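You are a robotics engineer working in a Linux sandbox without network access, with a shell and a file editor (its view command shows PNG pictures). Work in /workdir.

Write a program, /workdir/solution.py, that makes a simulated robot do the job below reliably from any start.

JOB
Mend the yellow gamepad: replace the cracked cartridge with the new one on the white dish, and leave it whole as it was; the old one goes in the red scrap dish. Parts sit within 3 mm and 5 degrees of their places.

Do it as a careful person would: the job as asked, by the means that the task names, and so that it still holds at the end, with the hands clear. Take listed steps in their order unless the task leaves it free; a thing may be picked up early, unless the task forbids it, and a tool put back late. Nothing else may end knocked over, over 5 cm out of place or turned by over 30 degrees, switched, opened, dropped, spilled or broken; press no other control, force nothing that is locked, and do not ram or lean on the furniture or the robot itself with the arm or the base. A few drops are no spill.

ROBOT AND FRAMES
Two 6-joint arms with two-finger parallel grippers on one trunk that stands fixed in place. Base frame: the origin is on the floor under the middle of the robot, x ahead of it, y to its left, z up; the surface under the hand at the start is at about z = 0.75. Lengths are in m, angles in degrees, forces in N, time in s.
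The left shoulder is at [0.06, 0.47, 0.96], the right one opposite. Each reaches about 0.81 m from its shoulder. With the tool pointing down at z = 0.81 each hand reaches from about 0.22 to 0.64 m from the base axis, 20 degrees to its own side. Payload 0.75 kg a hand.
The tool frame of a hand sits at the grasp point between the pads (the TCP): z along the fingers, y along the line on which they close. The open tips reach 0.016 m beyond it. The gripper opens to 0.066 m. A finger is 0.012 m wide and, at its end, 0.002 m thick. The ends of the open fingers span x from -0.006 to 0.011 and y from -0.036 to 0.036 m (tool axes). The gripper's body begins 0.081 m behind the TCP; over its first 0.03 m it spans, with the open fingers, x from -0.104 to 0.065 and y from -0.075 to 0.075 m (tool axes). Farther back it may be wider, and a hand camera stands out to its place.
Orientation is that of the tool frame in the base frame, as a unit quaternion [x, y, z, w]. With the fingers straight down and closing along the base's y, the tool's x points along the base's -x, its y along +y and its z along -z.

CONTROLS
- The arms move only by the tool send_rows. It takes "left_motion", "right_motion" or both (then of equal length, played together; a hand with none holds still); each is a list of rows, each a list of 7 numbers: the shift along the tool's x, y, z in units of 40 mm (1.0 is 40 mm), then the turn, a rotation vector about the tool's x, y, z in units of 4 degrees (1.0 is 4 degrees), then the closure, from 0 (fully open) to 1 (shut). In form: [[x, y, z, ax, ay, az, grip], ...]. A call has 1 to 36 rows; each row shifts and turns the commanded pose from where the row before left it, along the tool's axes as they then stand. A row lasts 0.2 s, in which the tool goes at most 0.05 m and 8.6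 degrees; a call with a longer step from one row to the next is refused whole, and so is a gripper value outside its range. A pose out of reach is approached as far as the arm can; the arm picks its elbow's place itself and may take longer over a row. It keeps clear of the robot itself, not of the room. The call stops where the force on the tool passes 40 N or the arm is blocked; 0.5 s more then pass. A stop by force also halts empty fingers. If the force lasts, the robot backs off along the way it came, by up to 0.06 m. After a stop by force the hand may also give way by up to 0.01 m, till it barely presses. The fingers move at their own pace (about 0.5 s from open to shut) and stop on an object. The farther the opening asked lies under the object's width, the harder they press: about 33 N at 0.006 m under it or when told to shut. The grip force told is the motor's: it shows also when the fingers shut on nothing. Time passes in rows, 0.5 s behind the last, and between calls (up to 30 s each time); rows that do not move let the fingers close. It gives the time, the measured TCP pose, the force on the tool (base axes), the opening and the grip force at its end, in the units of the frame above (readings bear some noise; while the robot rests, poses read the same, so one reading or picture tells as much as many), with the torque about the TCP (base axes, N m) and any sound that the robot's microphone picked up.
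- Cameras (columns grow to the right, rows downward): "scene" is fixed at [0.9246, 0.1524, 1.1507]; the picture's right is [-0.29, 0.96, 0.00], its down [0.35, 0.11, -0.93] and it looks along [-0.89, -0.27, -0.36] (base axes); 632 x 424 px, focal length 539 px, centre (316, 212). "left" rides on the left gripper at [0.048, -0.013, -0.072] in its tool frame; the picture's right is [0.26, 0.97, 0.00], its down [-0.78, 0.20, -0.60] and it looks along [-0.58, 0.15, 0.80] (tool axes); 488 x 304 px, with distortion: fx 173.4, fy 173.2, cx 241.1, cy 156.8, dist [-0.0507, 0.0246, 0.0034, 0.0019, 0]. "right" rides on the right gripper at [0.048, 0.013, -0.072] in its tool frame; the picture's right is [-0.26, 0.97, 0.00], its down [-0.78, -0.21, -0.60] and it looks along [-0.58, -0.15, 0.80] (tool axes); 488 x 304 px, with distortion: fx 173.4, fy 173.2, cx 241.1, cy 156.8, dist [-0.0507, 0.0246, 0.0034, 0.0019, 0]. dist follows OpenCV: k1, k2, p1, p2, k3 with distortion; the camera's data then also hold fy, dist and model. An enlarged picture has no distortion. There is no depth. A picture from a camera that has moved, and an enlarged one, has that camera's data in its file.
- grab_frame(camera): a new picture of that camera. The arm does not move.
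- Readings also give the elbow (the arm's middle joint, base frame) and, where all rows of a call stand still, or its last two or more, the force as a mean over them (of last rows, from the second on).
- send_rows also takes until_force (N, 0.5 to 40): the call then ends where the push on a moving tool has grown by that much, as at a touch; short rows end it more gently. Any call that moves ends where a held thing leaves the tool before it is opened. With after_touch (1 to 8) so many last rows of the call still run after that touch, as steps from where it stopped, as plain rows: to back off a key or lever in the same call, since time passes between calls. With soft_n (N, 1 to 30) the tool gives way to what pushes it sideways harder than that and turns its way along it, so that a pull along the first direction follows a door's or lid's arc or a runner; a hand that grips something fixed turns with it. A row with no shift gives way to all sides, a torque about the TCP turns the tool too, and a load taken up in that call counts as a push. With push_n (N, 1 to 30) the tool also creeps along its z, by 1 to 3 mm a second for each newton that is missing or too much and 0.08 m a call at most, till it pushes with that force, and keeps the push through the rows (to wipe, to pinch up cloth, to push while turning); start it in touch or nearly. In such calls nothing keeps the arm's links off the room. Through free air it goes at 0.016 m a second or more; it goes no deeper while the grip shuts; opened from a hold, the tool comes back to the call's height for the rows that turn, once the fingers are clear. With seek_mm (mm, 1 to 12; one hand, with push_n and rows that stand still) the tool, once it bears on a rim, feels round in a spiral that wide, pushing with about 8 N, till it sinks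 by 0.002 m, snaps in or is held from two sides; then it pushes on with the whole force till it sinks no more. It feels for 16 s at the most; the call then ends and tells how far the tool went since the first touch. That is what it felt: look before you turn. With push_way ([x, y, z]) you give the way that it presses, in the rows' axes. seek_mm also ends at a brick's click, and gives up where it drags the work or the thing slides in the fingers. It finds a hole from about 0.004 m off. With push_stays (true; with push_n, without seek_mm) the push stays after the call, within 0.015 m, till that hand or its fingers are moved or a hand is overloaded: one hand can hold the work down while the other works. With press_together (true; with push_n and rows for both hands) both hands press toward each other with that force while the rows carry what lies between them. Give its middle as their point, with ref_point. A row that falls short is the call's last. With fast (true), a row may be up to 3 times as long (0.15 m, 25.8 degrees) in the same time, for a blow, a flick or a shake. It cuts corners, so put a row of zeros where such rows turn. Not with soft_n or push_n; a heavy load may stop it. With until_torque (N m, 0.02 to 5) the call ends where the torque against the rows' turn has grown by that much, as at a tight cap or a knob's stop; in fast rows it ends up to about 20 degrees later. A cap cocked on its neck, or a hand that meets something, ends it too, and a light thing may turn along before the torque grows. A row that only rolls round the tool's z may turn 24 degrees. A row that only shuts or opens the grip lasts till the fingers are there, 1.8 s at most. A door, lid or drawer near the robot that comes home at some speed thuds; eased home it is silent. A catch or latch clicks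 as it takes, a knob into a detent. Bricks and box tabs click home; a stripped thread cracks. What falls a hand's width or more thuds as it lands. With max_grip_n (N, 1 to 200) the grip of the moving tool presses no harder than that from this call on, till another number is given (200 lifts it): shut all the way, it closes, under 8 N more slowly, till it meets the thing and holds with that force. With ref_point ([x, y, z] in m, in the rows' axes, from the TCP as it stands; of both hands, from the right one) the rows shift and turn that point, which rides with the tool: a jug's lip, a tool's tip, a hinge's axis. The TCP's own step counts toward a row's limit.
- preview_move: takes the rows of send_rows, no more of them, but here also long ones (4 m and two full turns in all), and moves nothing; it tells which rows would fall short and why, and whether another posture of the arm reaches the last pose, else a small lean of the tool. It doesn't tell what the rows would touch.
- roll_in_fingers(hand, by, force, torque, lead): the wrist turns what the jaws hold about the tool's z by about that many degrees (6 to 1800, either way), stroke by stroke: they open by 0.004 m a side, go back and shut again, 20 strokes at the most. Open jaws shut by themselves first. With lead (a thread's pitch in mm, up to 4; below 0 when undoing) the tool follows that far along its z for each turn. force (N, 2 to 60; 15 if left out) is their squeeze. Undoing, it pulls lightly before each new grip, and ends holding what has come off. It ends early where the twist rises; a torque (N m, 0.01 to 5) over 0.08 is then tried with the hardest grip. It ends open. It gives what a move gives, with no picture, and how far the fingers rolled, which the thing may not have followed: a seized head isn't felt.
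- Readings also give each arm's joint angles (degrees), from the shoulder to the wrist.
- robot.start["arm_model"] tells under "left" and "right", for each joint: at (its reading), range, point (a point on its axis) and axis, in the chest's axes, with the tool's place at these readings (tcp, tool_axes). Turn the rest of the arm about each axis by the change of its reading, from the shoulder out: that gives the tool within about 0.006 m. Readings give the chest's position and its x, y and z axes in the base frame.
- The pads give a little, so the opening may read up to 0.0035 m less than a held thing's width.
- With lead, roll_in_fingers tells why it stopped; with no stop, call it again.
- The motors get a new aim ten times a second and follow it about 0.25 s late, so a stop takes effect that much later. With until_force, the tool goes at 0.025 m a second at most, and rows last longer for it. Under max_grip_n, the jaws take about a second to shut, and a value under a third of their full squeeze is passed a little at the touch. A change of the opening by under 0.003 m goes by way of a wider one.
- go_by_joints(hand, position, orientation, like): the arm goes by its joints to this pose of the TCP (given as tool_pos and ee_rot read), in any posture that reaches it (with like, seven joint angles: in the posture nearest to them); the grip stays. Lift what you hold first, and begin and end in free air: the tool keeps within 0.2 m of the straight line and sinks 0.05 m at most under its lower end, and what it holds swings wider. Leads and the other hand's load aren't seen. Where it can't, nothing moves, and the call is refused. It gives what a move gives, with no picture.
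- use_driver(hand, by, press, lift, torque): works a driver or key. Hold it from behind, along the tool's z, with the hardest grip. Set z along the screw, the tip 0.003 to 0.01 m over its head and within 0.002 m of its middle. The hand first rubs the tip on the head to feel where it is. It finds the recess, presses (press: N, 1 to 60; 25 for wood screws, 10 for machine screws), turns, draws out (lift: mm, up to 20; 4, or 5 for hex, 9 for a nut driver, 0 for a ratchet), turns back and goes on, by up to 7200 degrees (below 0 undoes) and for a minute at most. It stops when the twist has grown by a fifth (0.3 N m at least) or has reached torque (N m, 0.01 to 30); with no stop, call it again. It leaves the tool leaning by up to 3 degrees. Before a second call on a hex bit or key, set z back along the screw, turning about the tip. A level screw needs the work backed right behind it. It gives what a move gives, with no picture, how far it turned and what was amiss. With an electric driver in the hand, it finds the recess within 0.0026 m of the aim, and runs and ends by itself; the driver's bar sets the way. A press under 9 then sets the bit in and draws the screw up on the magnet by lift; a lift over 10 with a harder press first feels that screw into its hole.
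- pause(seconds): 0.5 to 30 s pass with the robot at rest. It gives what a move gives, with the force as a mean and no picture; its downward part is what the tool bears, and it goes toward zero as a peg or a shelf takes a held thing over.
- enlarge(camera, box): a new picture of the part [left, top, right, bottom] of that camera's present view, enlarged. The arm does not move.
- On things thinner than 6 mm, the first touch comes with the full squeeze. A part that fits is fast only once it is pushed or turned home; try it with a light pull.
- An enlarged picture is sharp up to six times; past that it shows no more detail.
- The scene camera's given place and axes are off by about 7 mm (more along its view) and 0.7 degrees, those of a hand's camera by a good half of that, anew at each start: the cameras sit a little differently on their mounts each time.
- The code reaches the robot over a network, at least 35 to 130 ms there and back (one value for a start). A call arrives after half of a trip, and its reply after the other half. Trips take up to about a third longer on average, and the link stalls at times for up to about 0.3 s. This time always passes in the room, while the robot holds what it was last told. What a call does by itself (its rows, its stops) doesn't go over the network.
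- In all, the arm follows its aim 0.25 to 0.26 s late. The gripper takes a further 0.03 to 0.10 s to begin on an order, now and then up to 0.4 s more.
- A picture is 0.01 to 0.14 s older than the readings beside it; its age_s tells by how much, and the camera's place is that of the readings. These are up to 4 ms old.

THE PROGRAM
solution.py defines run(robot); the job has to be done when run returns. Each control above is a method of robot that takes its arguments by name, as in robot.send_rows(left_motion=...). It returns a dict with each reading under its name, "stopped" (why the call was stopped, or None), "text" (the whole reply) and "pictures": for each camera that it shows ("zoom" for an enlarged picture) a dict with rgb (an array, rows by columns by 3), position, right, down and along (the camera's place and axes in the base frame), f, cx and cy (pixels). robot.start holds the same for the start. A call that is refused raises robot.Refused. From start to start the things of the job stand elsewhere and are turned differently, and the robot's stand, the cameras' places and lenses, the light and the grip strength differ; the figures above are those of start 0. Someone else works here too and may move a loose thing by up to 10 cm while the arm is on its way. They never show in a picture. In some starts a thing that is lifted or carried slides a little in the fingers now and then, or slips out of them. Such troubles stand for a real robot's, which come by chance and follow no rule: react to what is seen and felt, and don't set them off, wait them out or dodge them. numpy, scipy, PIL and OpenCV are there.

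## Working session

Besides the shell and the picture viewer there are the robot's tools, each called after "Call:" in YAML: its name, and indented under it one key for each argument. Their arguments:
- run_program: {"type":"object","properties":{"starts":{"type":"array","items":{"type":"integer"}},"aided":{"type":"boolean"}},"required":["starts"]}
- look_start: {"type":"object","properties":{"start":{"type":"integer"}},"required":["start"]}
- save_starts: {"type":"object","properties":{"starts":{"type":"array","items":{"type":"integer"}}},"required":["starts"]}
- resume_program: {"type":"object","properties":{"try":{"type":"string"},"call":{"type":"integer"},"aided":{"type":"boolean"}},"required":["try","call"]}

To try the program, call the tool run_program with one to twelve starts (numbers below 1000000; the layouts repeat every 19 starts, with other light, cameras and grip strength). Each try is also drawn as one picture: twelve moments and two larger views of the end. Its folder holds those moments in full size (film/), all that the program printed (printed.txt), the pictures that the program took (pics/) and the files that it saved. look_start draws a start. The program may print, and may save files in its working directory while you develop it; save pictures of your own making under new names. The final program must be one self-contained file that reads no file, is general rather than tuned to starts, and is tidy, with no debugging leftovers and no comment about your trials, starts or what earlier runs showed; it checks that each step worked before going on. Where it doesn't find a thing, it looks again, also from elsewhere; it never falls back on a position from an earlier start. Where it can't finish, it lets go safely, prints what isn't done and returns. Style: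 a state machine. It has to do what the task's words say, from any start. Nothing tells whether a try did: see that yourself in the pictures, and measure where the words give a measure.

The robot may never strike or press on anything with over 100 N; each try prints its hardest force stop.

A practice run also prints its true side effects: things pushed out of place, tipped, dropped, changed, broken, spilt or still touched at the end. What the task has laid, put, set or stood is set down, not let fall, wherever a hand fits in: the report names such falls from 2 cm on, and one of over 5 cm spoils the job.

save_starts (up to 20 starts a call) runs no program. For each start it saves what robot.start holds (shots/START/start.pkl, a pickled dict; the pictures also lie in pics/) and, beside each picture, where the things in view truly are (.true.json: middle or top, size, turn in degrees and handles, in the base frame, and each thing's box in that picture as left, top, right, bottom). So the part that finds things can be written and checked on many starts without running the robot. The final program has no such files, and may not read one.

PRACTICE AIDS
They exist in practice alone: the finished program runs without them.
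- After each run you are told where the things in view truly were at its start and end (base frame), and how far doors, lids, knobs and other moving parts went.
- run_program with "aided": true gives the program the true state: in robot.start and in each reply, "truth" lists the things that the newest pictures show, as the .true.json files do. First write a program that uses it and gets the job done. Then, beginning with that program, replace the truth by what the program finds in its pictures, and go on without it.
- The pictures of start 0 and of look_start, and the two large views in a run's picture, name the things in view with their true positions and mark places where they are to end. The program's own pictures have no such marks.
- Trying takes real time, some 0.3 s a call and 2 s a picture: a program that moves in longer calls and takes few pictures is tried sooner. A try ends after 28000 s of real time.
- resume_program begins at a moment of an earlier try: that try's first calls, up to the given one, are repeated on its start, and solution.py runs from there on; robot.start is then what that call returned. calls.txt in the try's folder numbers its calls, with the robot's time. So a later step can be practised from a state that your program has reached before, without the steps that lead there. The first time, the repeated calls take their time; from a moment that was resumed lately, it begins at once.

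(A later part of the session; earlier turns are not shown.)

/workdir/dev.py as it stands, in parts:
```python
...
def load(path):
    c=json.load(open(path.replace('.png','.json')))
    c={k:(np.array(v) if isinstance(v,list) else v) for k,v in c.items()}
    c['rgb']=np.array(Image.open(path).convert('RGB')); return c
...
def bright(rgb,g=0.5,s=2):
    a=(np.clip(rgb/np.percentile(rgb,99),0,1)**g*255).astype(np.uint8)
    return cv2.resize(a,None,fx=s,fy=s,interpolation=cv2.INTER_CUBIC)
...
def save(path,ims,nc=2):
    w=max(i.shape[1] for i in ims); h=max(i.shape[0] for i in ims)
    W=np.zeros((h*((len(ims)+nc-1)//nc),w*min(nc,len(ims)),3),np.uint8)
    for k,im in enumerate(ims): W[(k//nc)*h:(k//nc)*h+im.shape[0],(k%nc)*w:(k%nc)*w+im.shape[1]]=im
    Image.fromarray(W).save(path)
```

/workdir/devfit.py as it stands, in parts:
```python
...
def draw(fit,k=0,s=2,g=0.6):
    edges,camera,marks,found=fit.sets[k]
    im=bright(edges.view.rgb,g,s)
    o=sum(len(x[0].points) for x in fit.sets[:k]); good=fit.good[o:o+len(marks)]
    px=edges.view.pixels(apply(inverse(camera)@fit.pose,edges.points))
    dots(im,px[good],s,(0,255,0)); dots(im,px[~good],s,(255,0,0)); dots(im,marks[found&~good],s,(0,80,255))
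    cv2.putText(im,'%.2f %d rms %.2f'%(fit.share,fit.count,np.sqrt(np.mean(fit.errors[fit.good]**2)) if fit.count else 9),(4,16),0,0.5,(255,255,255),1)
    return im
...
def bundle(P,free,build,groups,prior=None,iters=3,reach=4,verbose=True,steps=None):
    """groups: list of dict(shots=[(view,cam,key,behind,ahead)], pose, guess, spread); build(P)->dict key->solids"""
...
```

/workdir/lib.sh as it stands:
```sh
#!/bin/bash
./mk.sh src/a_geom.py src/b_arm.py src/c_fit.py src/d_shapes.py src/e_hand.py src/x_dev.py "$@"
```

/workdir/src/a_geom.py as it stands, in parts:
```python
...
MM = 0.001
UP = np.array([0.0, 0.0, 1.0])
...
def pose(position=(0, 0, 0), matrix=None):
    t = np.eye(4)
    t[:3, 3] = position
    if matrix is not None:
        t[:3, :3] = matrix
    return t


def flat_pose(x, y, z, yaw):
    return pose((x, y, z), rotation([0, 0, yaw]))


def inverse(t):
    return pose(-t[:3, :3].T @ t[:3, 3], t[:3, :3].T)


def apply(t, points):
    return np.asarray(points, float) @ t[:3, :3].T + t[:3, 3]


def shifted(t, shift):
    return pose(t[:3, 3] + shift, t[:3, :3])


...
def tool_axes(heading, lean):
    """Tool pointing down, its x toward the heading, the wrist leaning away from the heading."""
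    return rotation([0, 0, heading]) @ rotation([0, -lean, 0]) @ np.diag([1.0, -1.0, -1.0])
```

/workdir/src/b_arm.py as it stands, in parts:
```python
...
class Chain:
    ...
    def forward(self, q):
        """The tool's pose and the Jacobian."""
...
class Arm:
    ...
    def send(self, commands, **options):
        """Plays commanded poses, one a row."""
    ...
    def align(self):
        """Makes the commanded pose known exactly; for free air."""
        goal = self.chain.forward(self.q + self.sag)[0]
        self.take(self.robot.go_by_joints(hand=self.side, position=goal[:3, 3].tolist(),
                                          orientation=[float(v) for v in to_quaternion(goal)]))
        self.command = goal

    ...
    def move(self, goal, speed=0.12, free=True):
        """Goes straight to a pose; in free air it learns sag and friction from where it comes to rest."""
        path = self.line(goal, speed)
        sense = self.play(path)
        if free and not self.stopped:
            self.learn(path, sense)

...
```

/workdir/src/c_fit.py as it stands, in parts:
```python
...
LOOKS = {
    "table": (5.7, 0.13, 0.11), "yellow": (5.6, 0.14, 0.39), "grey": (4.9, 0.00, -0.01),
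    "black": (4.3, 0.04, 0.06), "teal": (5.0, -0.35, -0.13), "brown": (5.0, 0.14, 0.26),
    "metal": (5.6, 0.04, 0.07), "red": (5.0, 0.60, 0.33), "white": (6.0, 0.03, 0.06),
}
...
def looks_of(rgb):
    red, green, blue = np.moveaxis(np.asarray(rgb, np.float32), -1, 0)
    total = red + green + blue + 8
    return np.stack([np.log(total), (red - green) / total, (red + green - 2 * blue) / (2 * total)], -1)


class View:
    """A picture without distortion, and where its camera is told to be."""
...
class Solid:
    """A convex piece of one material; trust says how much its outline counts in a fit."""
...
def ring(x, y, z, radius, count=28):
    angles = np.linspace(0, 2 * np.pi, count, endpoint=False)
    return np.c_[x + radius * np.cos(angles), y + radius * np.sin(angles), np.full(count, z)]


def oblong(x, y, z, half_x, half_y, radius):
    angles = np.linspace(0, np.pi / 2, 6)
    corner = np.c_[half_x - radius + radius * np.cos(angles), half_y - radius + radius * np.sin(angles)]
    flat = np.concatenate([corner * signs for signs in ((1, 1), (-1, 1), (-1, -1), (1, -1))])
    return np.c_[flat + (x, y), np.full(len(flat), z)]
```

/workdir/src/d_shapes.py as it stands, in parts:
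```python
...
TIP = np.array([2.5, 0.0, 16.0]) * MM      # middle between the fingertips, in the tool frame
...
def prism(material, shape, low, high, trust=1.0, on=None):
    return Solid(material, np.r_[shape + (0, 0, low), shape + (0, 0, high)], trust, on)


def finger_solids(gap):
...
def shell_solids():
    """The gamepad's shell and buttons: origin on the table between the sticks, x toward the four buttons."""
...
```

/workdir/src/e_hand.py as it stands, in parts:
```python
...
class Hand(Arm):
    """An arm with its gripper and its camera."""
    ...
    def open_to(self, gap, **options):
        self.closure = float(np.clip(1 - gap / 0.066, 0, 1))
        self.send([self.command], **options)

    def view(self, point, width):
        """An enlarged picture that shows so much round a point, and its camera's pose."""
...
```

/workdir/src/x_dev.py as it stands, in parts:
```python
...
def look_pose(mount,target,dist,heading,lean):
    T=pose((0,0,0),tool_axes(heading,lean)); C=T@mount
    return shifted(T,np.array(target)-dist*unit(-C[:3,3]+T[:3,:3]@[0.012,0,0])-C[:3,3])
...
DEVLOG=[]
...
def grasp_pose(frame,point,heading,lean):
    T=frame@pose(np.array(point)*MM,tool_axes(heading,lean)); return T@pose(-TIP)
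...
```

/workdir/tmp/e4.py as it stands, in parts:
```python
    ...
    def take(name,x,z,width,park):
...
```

View /workdir/tmp/a.png

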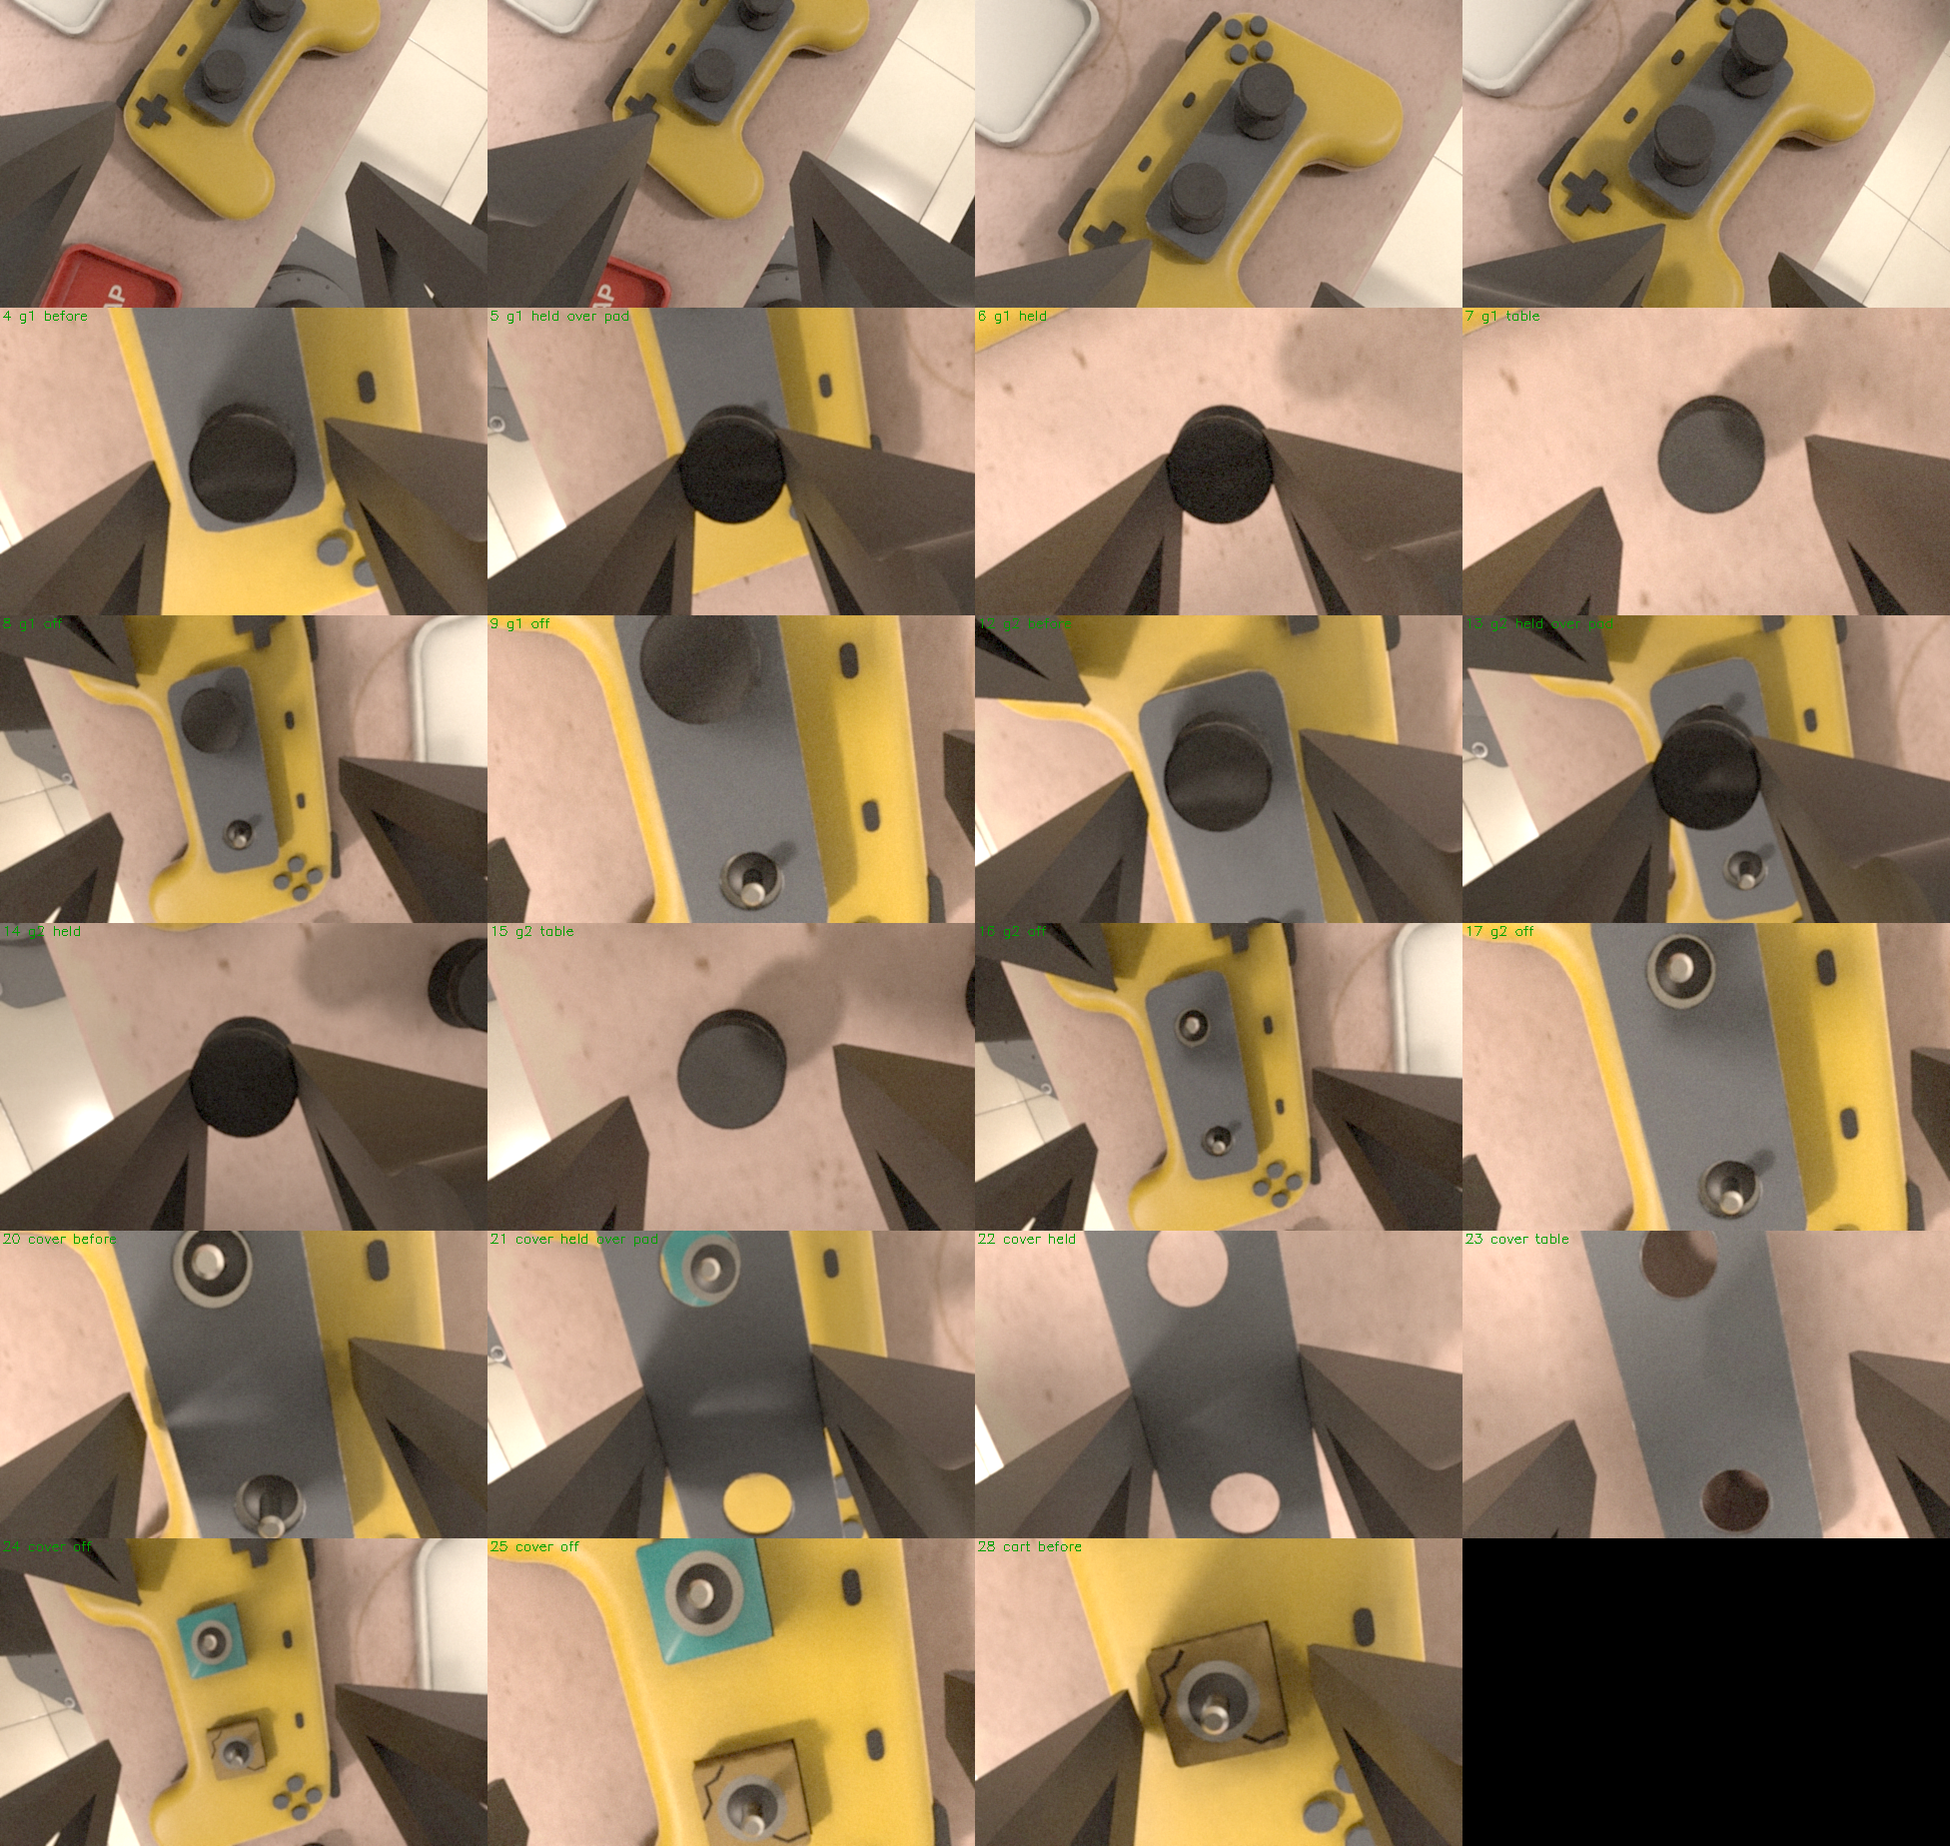

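```bash
cd /workdir && tail -3 runs/022_start3/calls.txt | cut -c1-150; cat >> src/x_dev.py <<'EOF'
def pack(v): return {k:x for k,x in v.__dict__.items() if k!='looks'}|dict(rgb=v.rgb.astype(np.uint8))
def resumed(robot,start,heard):
    now=robot.start; robot.start=pickle.load(open('/workdir/shots/%d/start.pkl'%start,'rb'))
    A={h:Hand(robot,h,heard) for h in ('right','left')}
    r=robot.pause(seconds=0.5)
    for a in A.values(): a.take(r); a.command=a.chain.forward(a.q+a.sag)[0]; a.closure=1.0 if r[a.side+'_grip_force']>5 else 1-a.gap/0.066
    return A
EOF
cat > tmp/e5.py <<'EOF'
def run(robot):
    heard=[]; shots=[]
    try: body(robot,heard,shots)
    finally: pickle.dump((shots,DEVLOG),open('log.pkl','wb'))
def body(robot,heard,shots):
    A=resumed(robot,3,heard); a,b=A['right'],A['left']
    old=pickle.load(open('/workdir/runs/022_start3/log.pkl','rb'))[0][-1]; a.mount=inverse(old['tool'])@old['cam']; pad=old['pad']
    a.sag=np.radians([0,-0.82,-0.27,0.1,-0.13,0])
    lean=np.radians(15); H=np.pi
    def shot(tag,point,width):
        v,c=a.view(point,width); shots.append(dict(tag=tag,view=pack(v),cam=c,tool=c@inverse(a.mount),gap=a.gap,pad=pad,truth=a.reply.get('truth'))); return v,c
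    b.move(shifted(b.pose,UP*0.04),0.06,free=False); b.align(); b.move(pose([0.25,0.3,1.0],tool_axes(-np.pi/2,0)),0.2)
    a.move(shifted(a.pose,UP*0.015),0.06); a.align(); shot('held',apply(a.pose,TIP),0.07); shot('held',apply(a.pose,TIP),0.19)
    a.move(grasp_pose(pad,(110,70,50),H,lean),0.15); shot('held',apply(a.pose,TIP),0.07)
    a.move(grasp_pose(pad,(110,70,9),H,lean),0.03,free=False); a.send([a.chain.forward(a.q+a.sag)[0]]); a.open_to(0.036); P=apply(a.pose,TIP)
    a.move(shifted(a.pose,UP*0.03),0.06); shot('old',P,0.07); a.move(shifted(a.pose,UP*0.06),0.1); a.open_to(0.066)
    new=np.array([0.44,-0.024,0.76])
    for hd,ln,d in [(90,10,0.16),(180,-15,0.16),(180,35,0.16),(135,-15,0.16),(90,-15,0.16)]:
        a.move(look_pose(a.mount,apply(pad,(0,0,0.03)),d,np.radians(hd),np.radians(ln)),0.2)
        shot('pad',apply(pad,(0,0,0.03)),0.19); shot('pad',apply(pad,(0,0,0.03)),0.085)
        shot('cover',apply(pad,(0.17,0,0.01)),0.13); shot('grips',apply(pad,(0.11,0,0.01)),0.13)
    for hd,ln,d in [(90,15,0.16),(30,35,0.16),(45,0,0.16)]:
        a.move(look_pose(a.mount,new,d,np.radians(hd),np.radians(ln)),0.2); shot('new',new,0.07); shot('red',np.array([0.323,-0.026,0.758]),0.15)
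EOF
./lib.sh tmp/e5.py
```

```text
124 139.4 s send_rows
125 140.8 s send_rows
126 142.5 s send_rows
616 solution.py
```

Call:
resume_program:
  try: "runs/022_start3"
  call: 125
  aided: true

```text
start 3: the program crashed; ended at 188 s after 48 calls; force stops 0; side effects: none; picture: runs/023_start3/film.png
truly, at the start (base frame, m): yellow gamepad middle [0.328, -0.185, 0.765], turned -92.0 degrees; cartridge middle [0.44, -0.024, 0.764], turned -166.0 degrees; stick cover middle [0.333, -0.185, 0.781], turned -92.0 degrees; thumb grip middle [0.334, -0.163, 0.796], turned -92.0 degrees; thumb grip middle [0.333, -0.207, 0.796], turned -92.0 degrees; red scrap dish top [0.323, -0.026, 0.754], turned -81.0 degrees; red scrap dish middle [0.323, -0.026, 0.758], turned -81.0 degrees; white dish middle [0.448, -0.188, 0.754], turned -90.0 degrees; iron's power key middle [0.578, -0.334, 0.772], slid to -0.0 (shut 0.0, open 0.002); service card middle [0.519, -0.225, 0.79], turned -90.0 degrees; cordless soldering iron middle [0.578, -0.333, 0.762], turned -90.0 degrees; soldering tray middle [0.615, -0.34, 0.757], turned -90.0 degrees; kitchen scale middle [0.66, -0.08, 0.759], turned -90.0 degrees; green circuit board middle [0.642, -0.39, 0.756], turned -90.0 degrees
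truly, at the end (base frame, m): yellow gamepad middle [0.324, -0.187, 0.765], turned -92.0 degrees; cartridge middle [0.33, -0.166, 0.783], turned -92.0 degrees; cartridge middle [0.44, -0.024, 0.764], turned -166.0 degrees; stick cover middle [0.325, -0.352, 0.755], turned -93.0 degrees; thumb grip middle [0.298, -0.289, 0.758], turned -92.0 degrees; thumb grip middle [0.354, -0.291, 0.758], turned -91.0 degrees; cracked cartridge middle [0.394, -0.298, 0.764], turned -92.0 degrees; red scrap dish top [0.323, -0.026, 0.754], turned -81.0 degrees; red scrap dish middle [0.323, -0.026, 0.758], turned -81.0 degrees; white dish middle [0.448, -0.188, 0.754], turned -90.0 degrees; kitchen scale tare button middle [0.574, -0.135, 0.769], slid to -0.0 (shut 0.0, open 0.002); service card middle [0.519, -0.225, 0.79], turned -90.0 degrees; kitchen scale middle [0.66, -0.08, 0.759], turned -90.0 degrees; cordless soldering iron middle [0.578, -0.333, 0.762], turned -90.0 degrees; iron's power key middle [0.578, -0.334, 0.772], slid to -0.0 (shut 0.0, open 0.002); soldering tray middle [0.615, -0.34, 0.757], turned -90.0 degrees
truly, parts that move: iron's power key slides from 0 (shut) to 2 (open) mm: -0 at the start, -0 to -0 on the way, -0 at the end; curing drawer slides from 0 (shut) to 92 (open) mm: 0 at the start, 0 to 0 on the way, 0 at the end; kitchen scale tare button slides from 0 (shut) to 2 (open) mm: -0 at the start, -0 to -0 on the way, -0 at the end
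Traceback (most recent call last):
  File "solution.py", line 596, in run
    try: body(robot,heard,shots)
         ~~~~^^^^^^^^^^^^^^^^^^^
  File "solution.py", line 616, in body
    a.move(look_pose(a.mount,new,d,np.radians(hd),np.radians(ln)),0.2); shot('new',new,0.07); shot('red',np.array([0.323,-0.026,0.758]),0.15)
    ~~~~~~^^^^^^^^^^^^^^^^^^^^^^^^^^^^^^^^^^^^^^^^^^^^^^^^^^^^^^^^^^^^
  File "solution.py", line 216, in move
    path = self.line(goal, speed)
  File "solution.py", line 203, in line
    raise Trouble("a pose is out of the %s arm's reach" % self.side)
<run_path>.Trouble: a pose is out of the right arm's reach
```

```bash
cd /workdir && python - <<'EOF'
from devfit import *
shots,dl=pickle.load(open('runs/023_start3/log.pkl','rb'))
ims=[]
for i,s in enumerate(shots):
    if i in (0,1,2,3,5,6,7,9,10,13,14,15,17,19,21,24):
        im=bright(s['view']['rgb'],0.6,1); cv2.putText(im,'%d %s'%(i,s['tag']),(2,12),0,0.45,(0,160,0),1); ims.append(im)
print(len(shots)); save('tmp/a.png',ims,4)
EOF
```

```text
28
```

View /workdir/tmp/a.png

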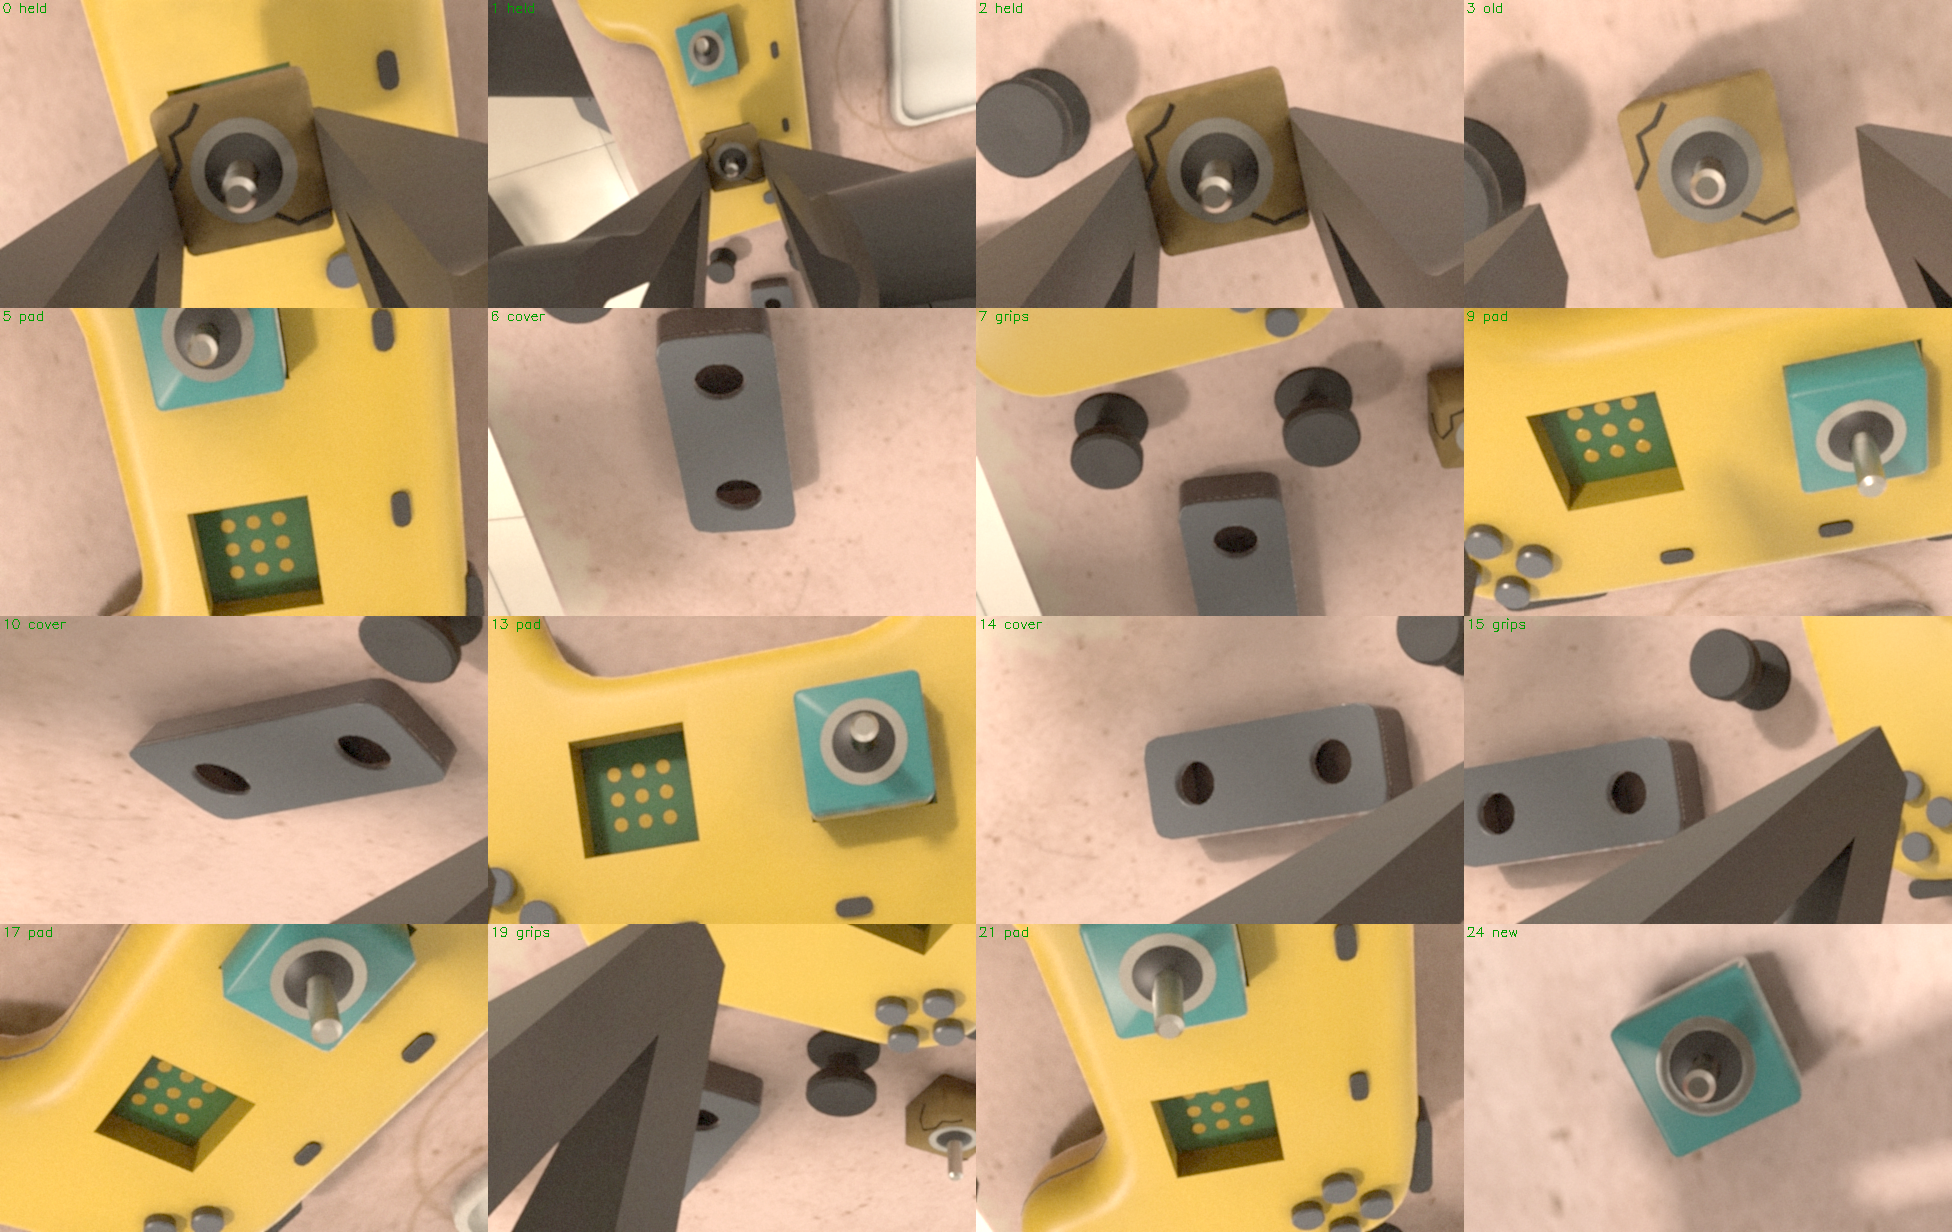

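```bash
cd /workdir && cat >> devfit.py <<'EOF'
exec(open('src/d_shapes.py').read())
def unpack(d):
    v=View.__new__(View); v.__dict__.update(d); v.rgb=v.rgb.astype(np.float32); v.looks=looks_of(cv2.GaussianBlur(v.rgb,(0,0),0.8)); return v
def grasp_pose(frame,point,heading,lean):
    T=frame@pose(np.array(point)*MM,tool_axes(heading,lean)); return T@pose(-TIP)
EOF
cat > t6.py <<'EOF'
from devfit import *
LOOKS.update(socket=(4.7,0.0,0.3),steel=(5.3,0.04,0.05),hole=(4.0,0.15,0.1))
S3=pickle.load(open('runs/023_start3/log.pkl','rb'))[0]; S2=pickle.load(open('runs/022_start3/log.pkl','rb'))[0]
P=dict(so=11.5,sx=22,sy=0,h=11,cr=0.8,z1=13.5,z2=15,ro=7.5,ri=5.5,sr=2,z3=28,ox=-22,oy=0,hr=6.5,hx=22,ct=10.9,fr=10.53,f1=1.1,kr=9.72,k0=13.6,k1=16.5,kb=0.5,cx=38,cy=14.91,cc=5.78,cb=0.5)
def build(P):
    globals().update({'p_'+k:v for k,v in P.items()})
    def cart(m,low):
        sq=oblong(0,0,0,p_h,p_h,p_cr)
        return [prism(m,sq,low,p_z1,0.2),Solid(m,np.r_[sq+(0,0,p_z1-1),sq+(0,0,p_z1)]),prism('steel',ring(0,0,0,p_ro),p_z2-0.3,p_z2),prism('black',ring(0,0,0,p_ri),p_z2,p_z2),
                prism('steel',ring(0,0,0,p_sr),p_z2+1,p_z3-0.5,0.0),prism('metal',ring(0,0,0,p_sr),p_z3-1.5,p_z3-0.5,0.5)]
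    mv=lambda S,x,y,z:[Solid(s.material,s.points/MM+(x,y,z),s.trust,s.on) for s in S]
    cs=oblong(0,0,0,p_cx,p_cy,p_cc)
    cover=[prism('grey',cs,0,p_ct-1,0.2),Solid('grey',np.r_[cs+(0,0,p_ct-1.5),cs+(0,0,p_ct-p_cb),oblong(0,0,p_ct,p_cx-p_cb,p_cy-p_cb,p_cc-p_cb)])]
    holes=lambda m:[prism(m,ring(x,0,0,p_hr),p_ct,p_ct) for x in (p_hx,-p_hx)]
    grip=[prism('black',ring(0,0,0,p_fr),0,p_f1,1),Solid('black',np.r_[ring(0,0,p_k0,p_kr),ring(0,0,p_k1-p_kb,p_kr),ring(0,0,p_k1,p_kr-p_kb)])]
    grip.insert(1,prism('black',ring(0,0,0,7.5),1,p_k0,0))
    return dict(pad=shell_solids()+[prism('socket',oblong(p_sx,p_sy,0,p_so,p_so,0.1),26.5,26.5)]+mv(cart('teal',7.5),p_ox,p_oy,19),
                teal=cart('teal',0),brown=cart('brown',0),cover=cover+holes('hole'),grip=grip,
                padc=shell_solids()+mv(cover+holes('black'),0,0,26.5))
def sh(s,key): return (unpack(s['view']),s['cam'],key,[],[(finger_solids(s['gap']),s['tool'])])
pad=S3[0]['pad']; groups=[]
def add(shots,T,piv,reach=0.008,sp=.03): groups.append(dict(shots=shots,pose=T,guess=T,spread=[.01]*3+[sp]*3,reach=reach,pivot=piv))
for i in range(5):
    add([sh(S3[4+4*i],'pad'),sh(S3[5+4*i],'pad')],pad,(0,0,.026))
def W(x,y,z,yaw,i):  # truth -> frame of the i-th tour view
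    return groups[i]['pose']@inverse(flat_pose(0.3298,-0.187,0.75,np.radians(-92)))@flat_pose(x,y,z,np.radians(yaw))
bundle(P,['so','sx','sy','ox','oy','ro','ri'],build,groups,iters=2)
for i in (0,1,2): add([sh(S3[6+4*i],'cover')],W(0.325,-0.352,0.75,-93,i),(0,0,.01))
for i,xy in ((0,(0.298,-0.289)),(0,(0.354,-0.291)),(2,(0.354,-0.291))): add([sh(S3[7+4*i],'grip')],W(*xy,0.75,0,i),(0,0,.01),0.006,.01)
add([sh(S3[2],'brown')],S3[2]['tool']@inverse(grasp_pose(np.eye(4),(0,0,10.5),np.pi,np.radians(15))),(0,0,.014),0.003)
add([sh(S3[3],'brown')],W(0.394,-0.298,0.75,-92,0),(0,0,.014))
for k in (24,26): add([sh(S3[k],'teal')],flat_pose(0.44,-0.024,0.75,np.radians(-166)),(0,0,.014),0.015)
add([sh(S2[16],'padc'),sh(S2[17],'padc')],S2[16]['pad'],(0,0,.026),0.002); add([sh(S2[19],'padc'),sh(S2[20],'padc')],S2[19]['pad'],(0,0,.026),0.002)
bundle(P,[k for k in P if k not in('kr',)],build,groups,iters=6,prior=dict(z3=(28,.3),h=(11,.2),hx=(22,.1),k1=(16.8,.4)))
print([round(G['fit'].share,2) for G in groups])
pickle.dump(P,open('tmp/P6.pkl','wb'))
save('tmp/a.png',[draw(groups[i]['fit'],k,1.3) for i,k in ((1,1),(2,1),(5,0),(8,0),(11,0),(13,0),(14,0),(16,1),(15,1))],3)
EOF
time python t6.py
```

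```text
it 0 [0.73 0.63] max step 0.26
it 1 [0.75 0.59] max step 0.13
so=11.33(0.03), sx=22.01(0.06), sy=-0.06(0.04), ox=-21.61(0.06), oy=-0.23(0.05), ro=7.47(0.02), ri=5.47(0.02)Traceback (most recent call last):
  File "/workdir/t6.py", line 34, in <module>
    bundle(P,[k for k in P if k not in('kr',)],build,groups,iters=6,prior=dict(z3=(28,.3),h=(11,.2),hx=(22,.1),k1=(16.8,.4)))
    ~~~~~~^^^^^^^^^^^^^^^^^^^^^^^^^^^^^^^^^^^^^^^^^^^^^^^^^^^^^^^^^^^^^^^^^^^^^^^^^^^^^^^^^^^^^^^^^^^^^^^^^^^^^^^^^^^^^^^^^^^
  File "/workdir/devfit.py", line 41, in bundle
    A,B,E,W=map(np.concatenate,(A,B,E,W))
    ^^^^^^^
ValueError: need at least one array to concatenate

real	0m4.007s
user	0m3.870s
sys	0m0.311s
```

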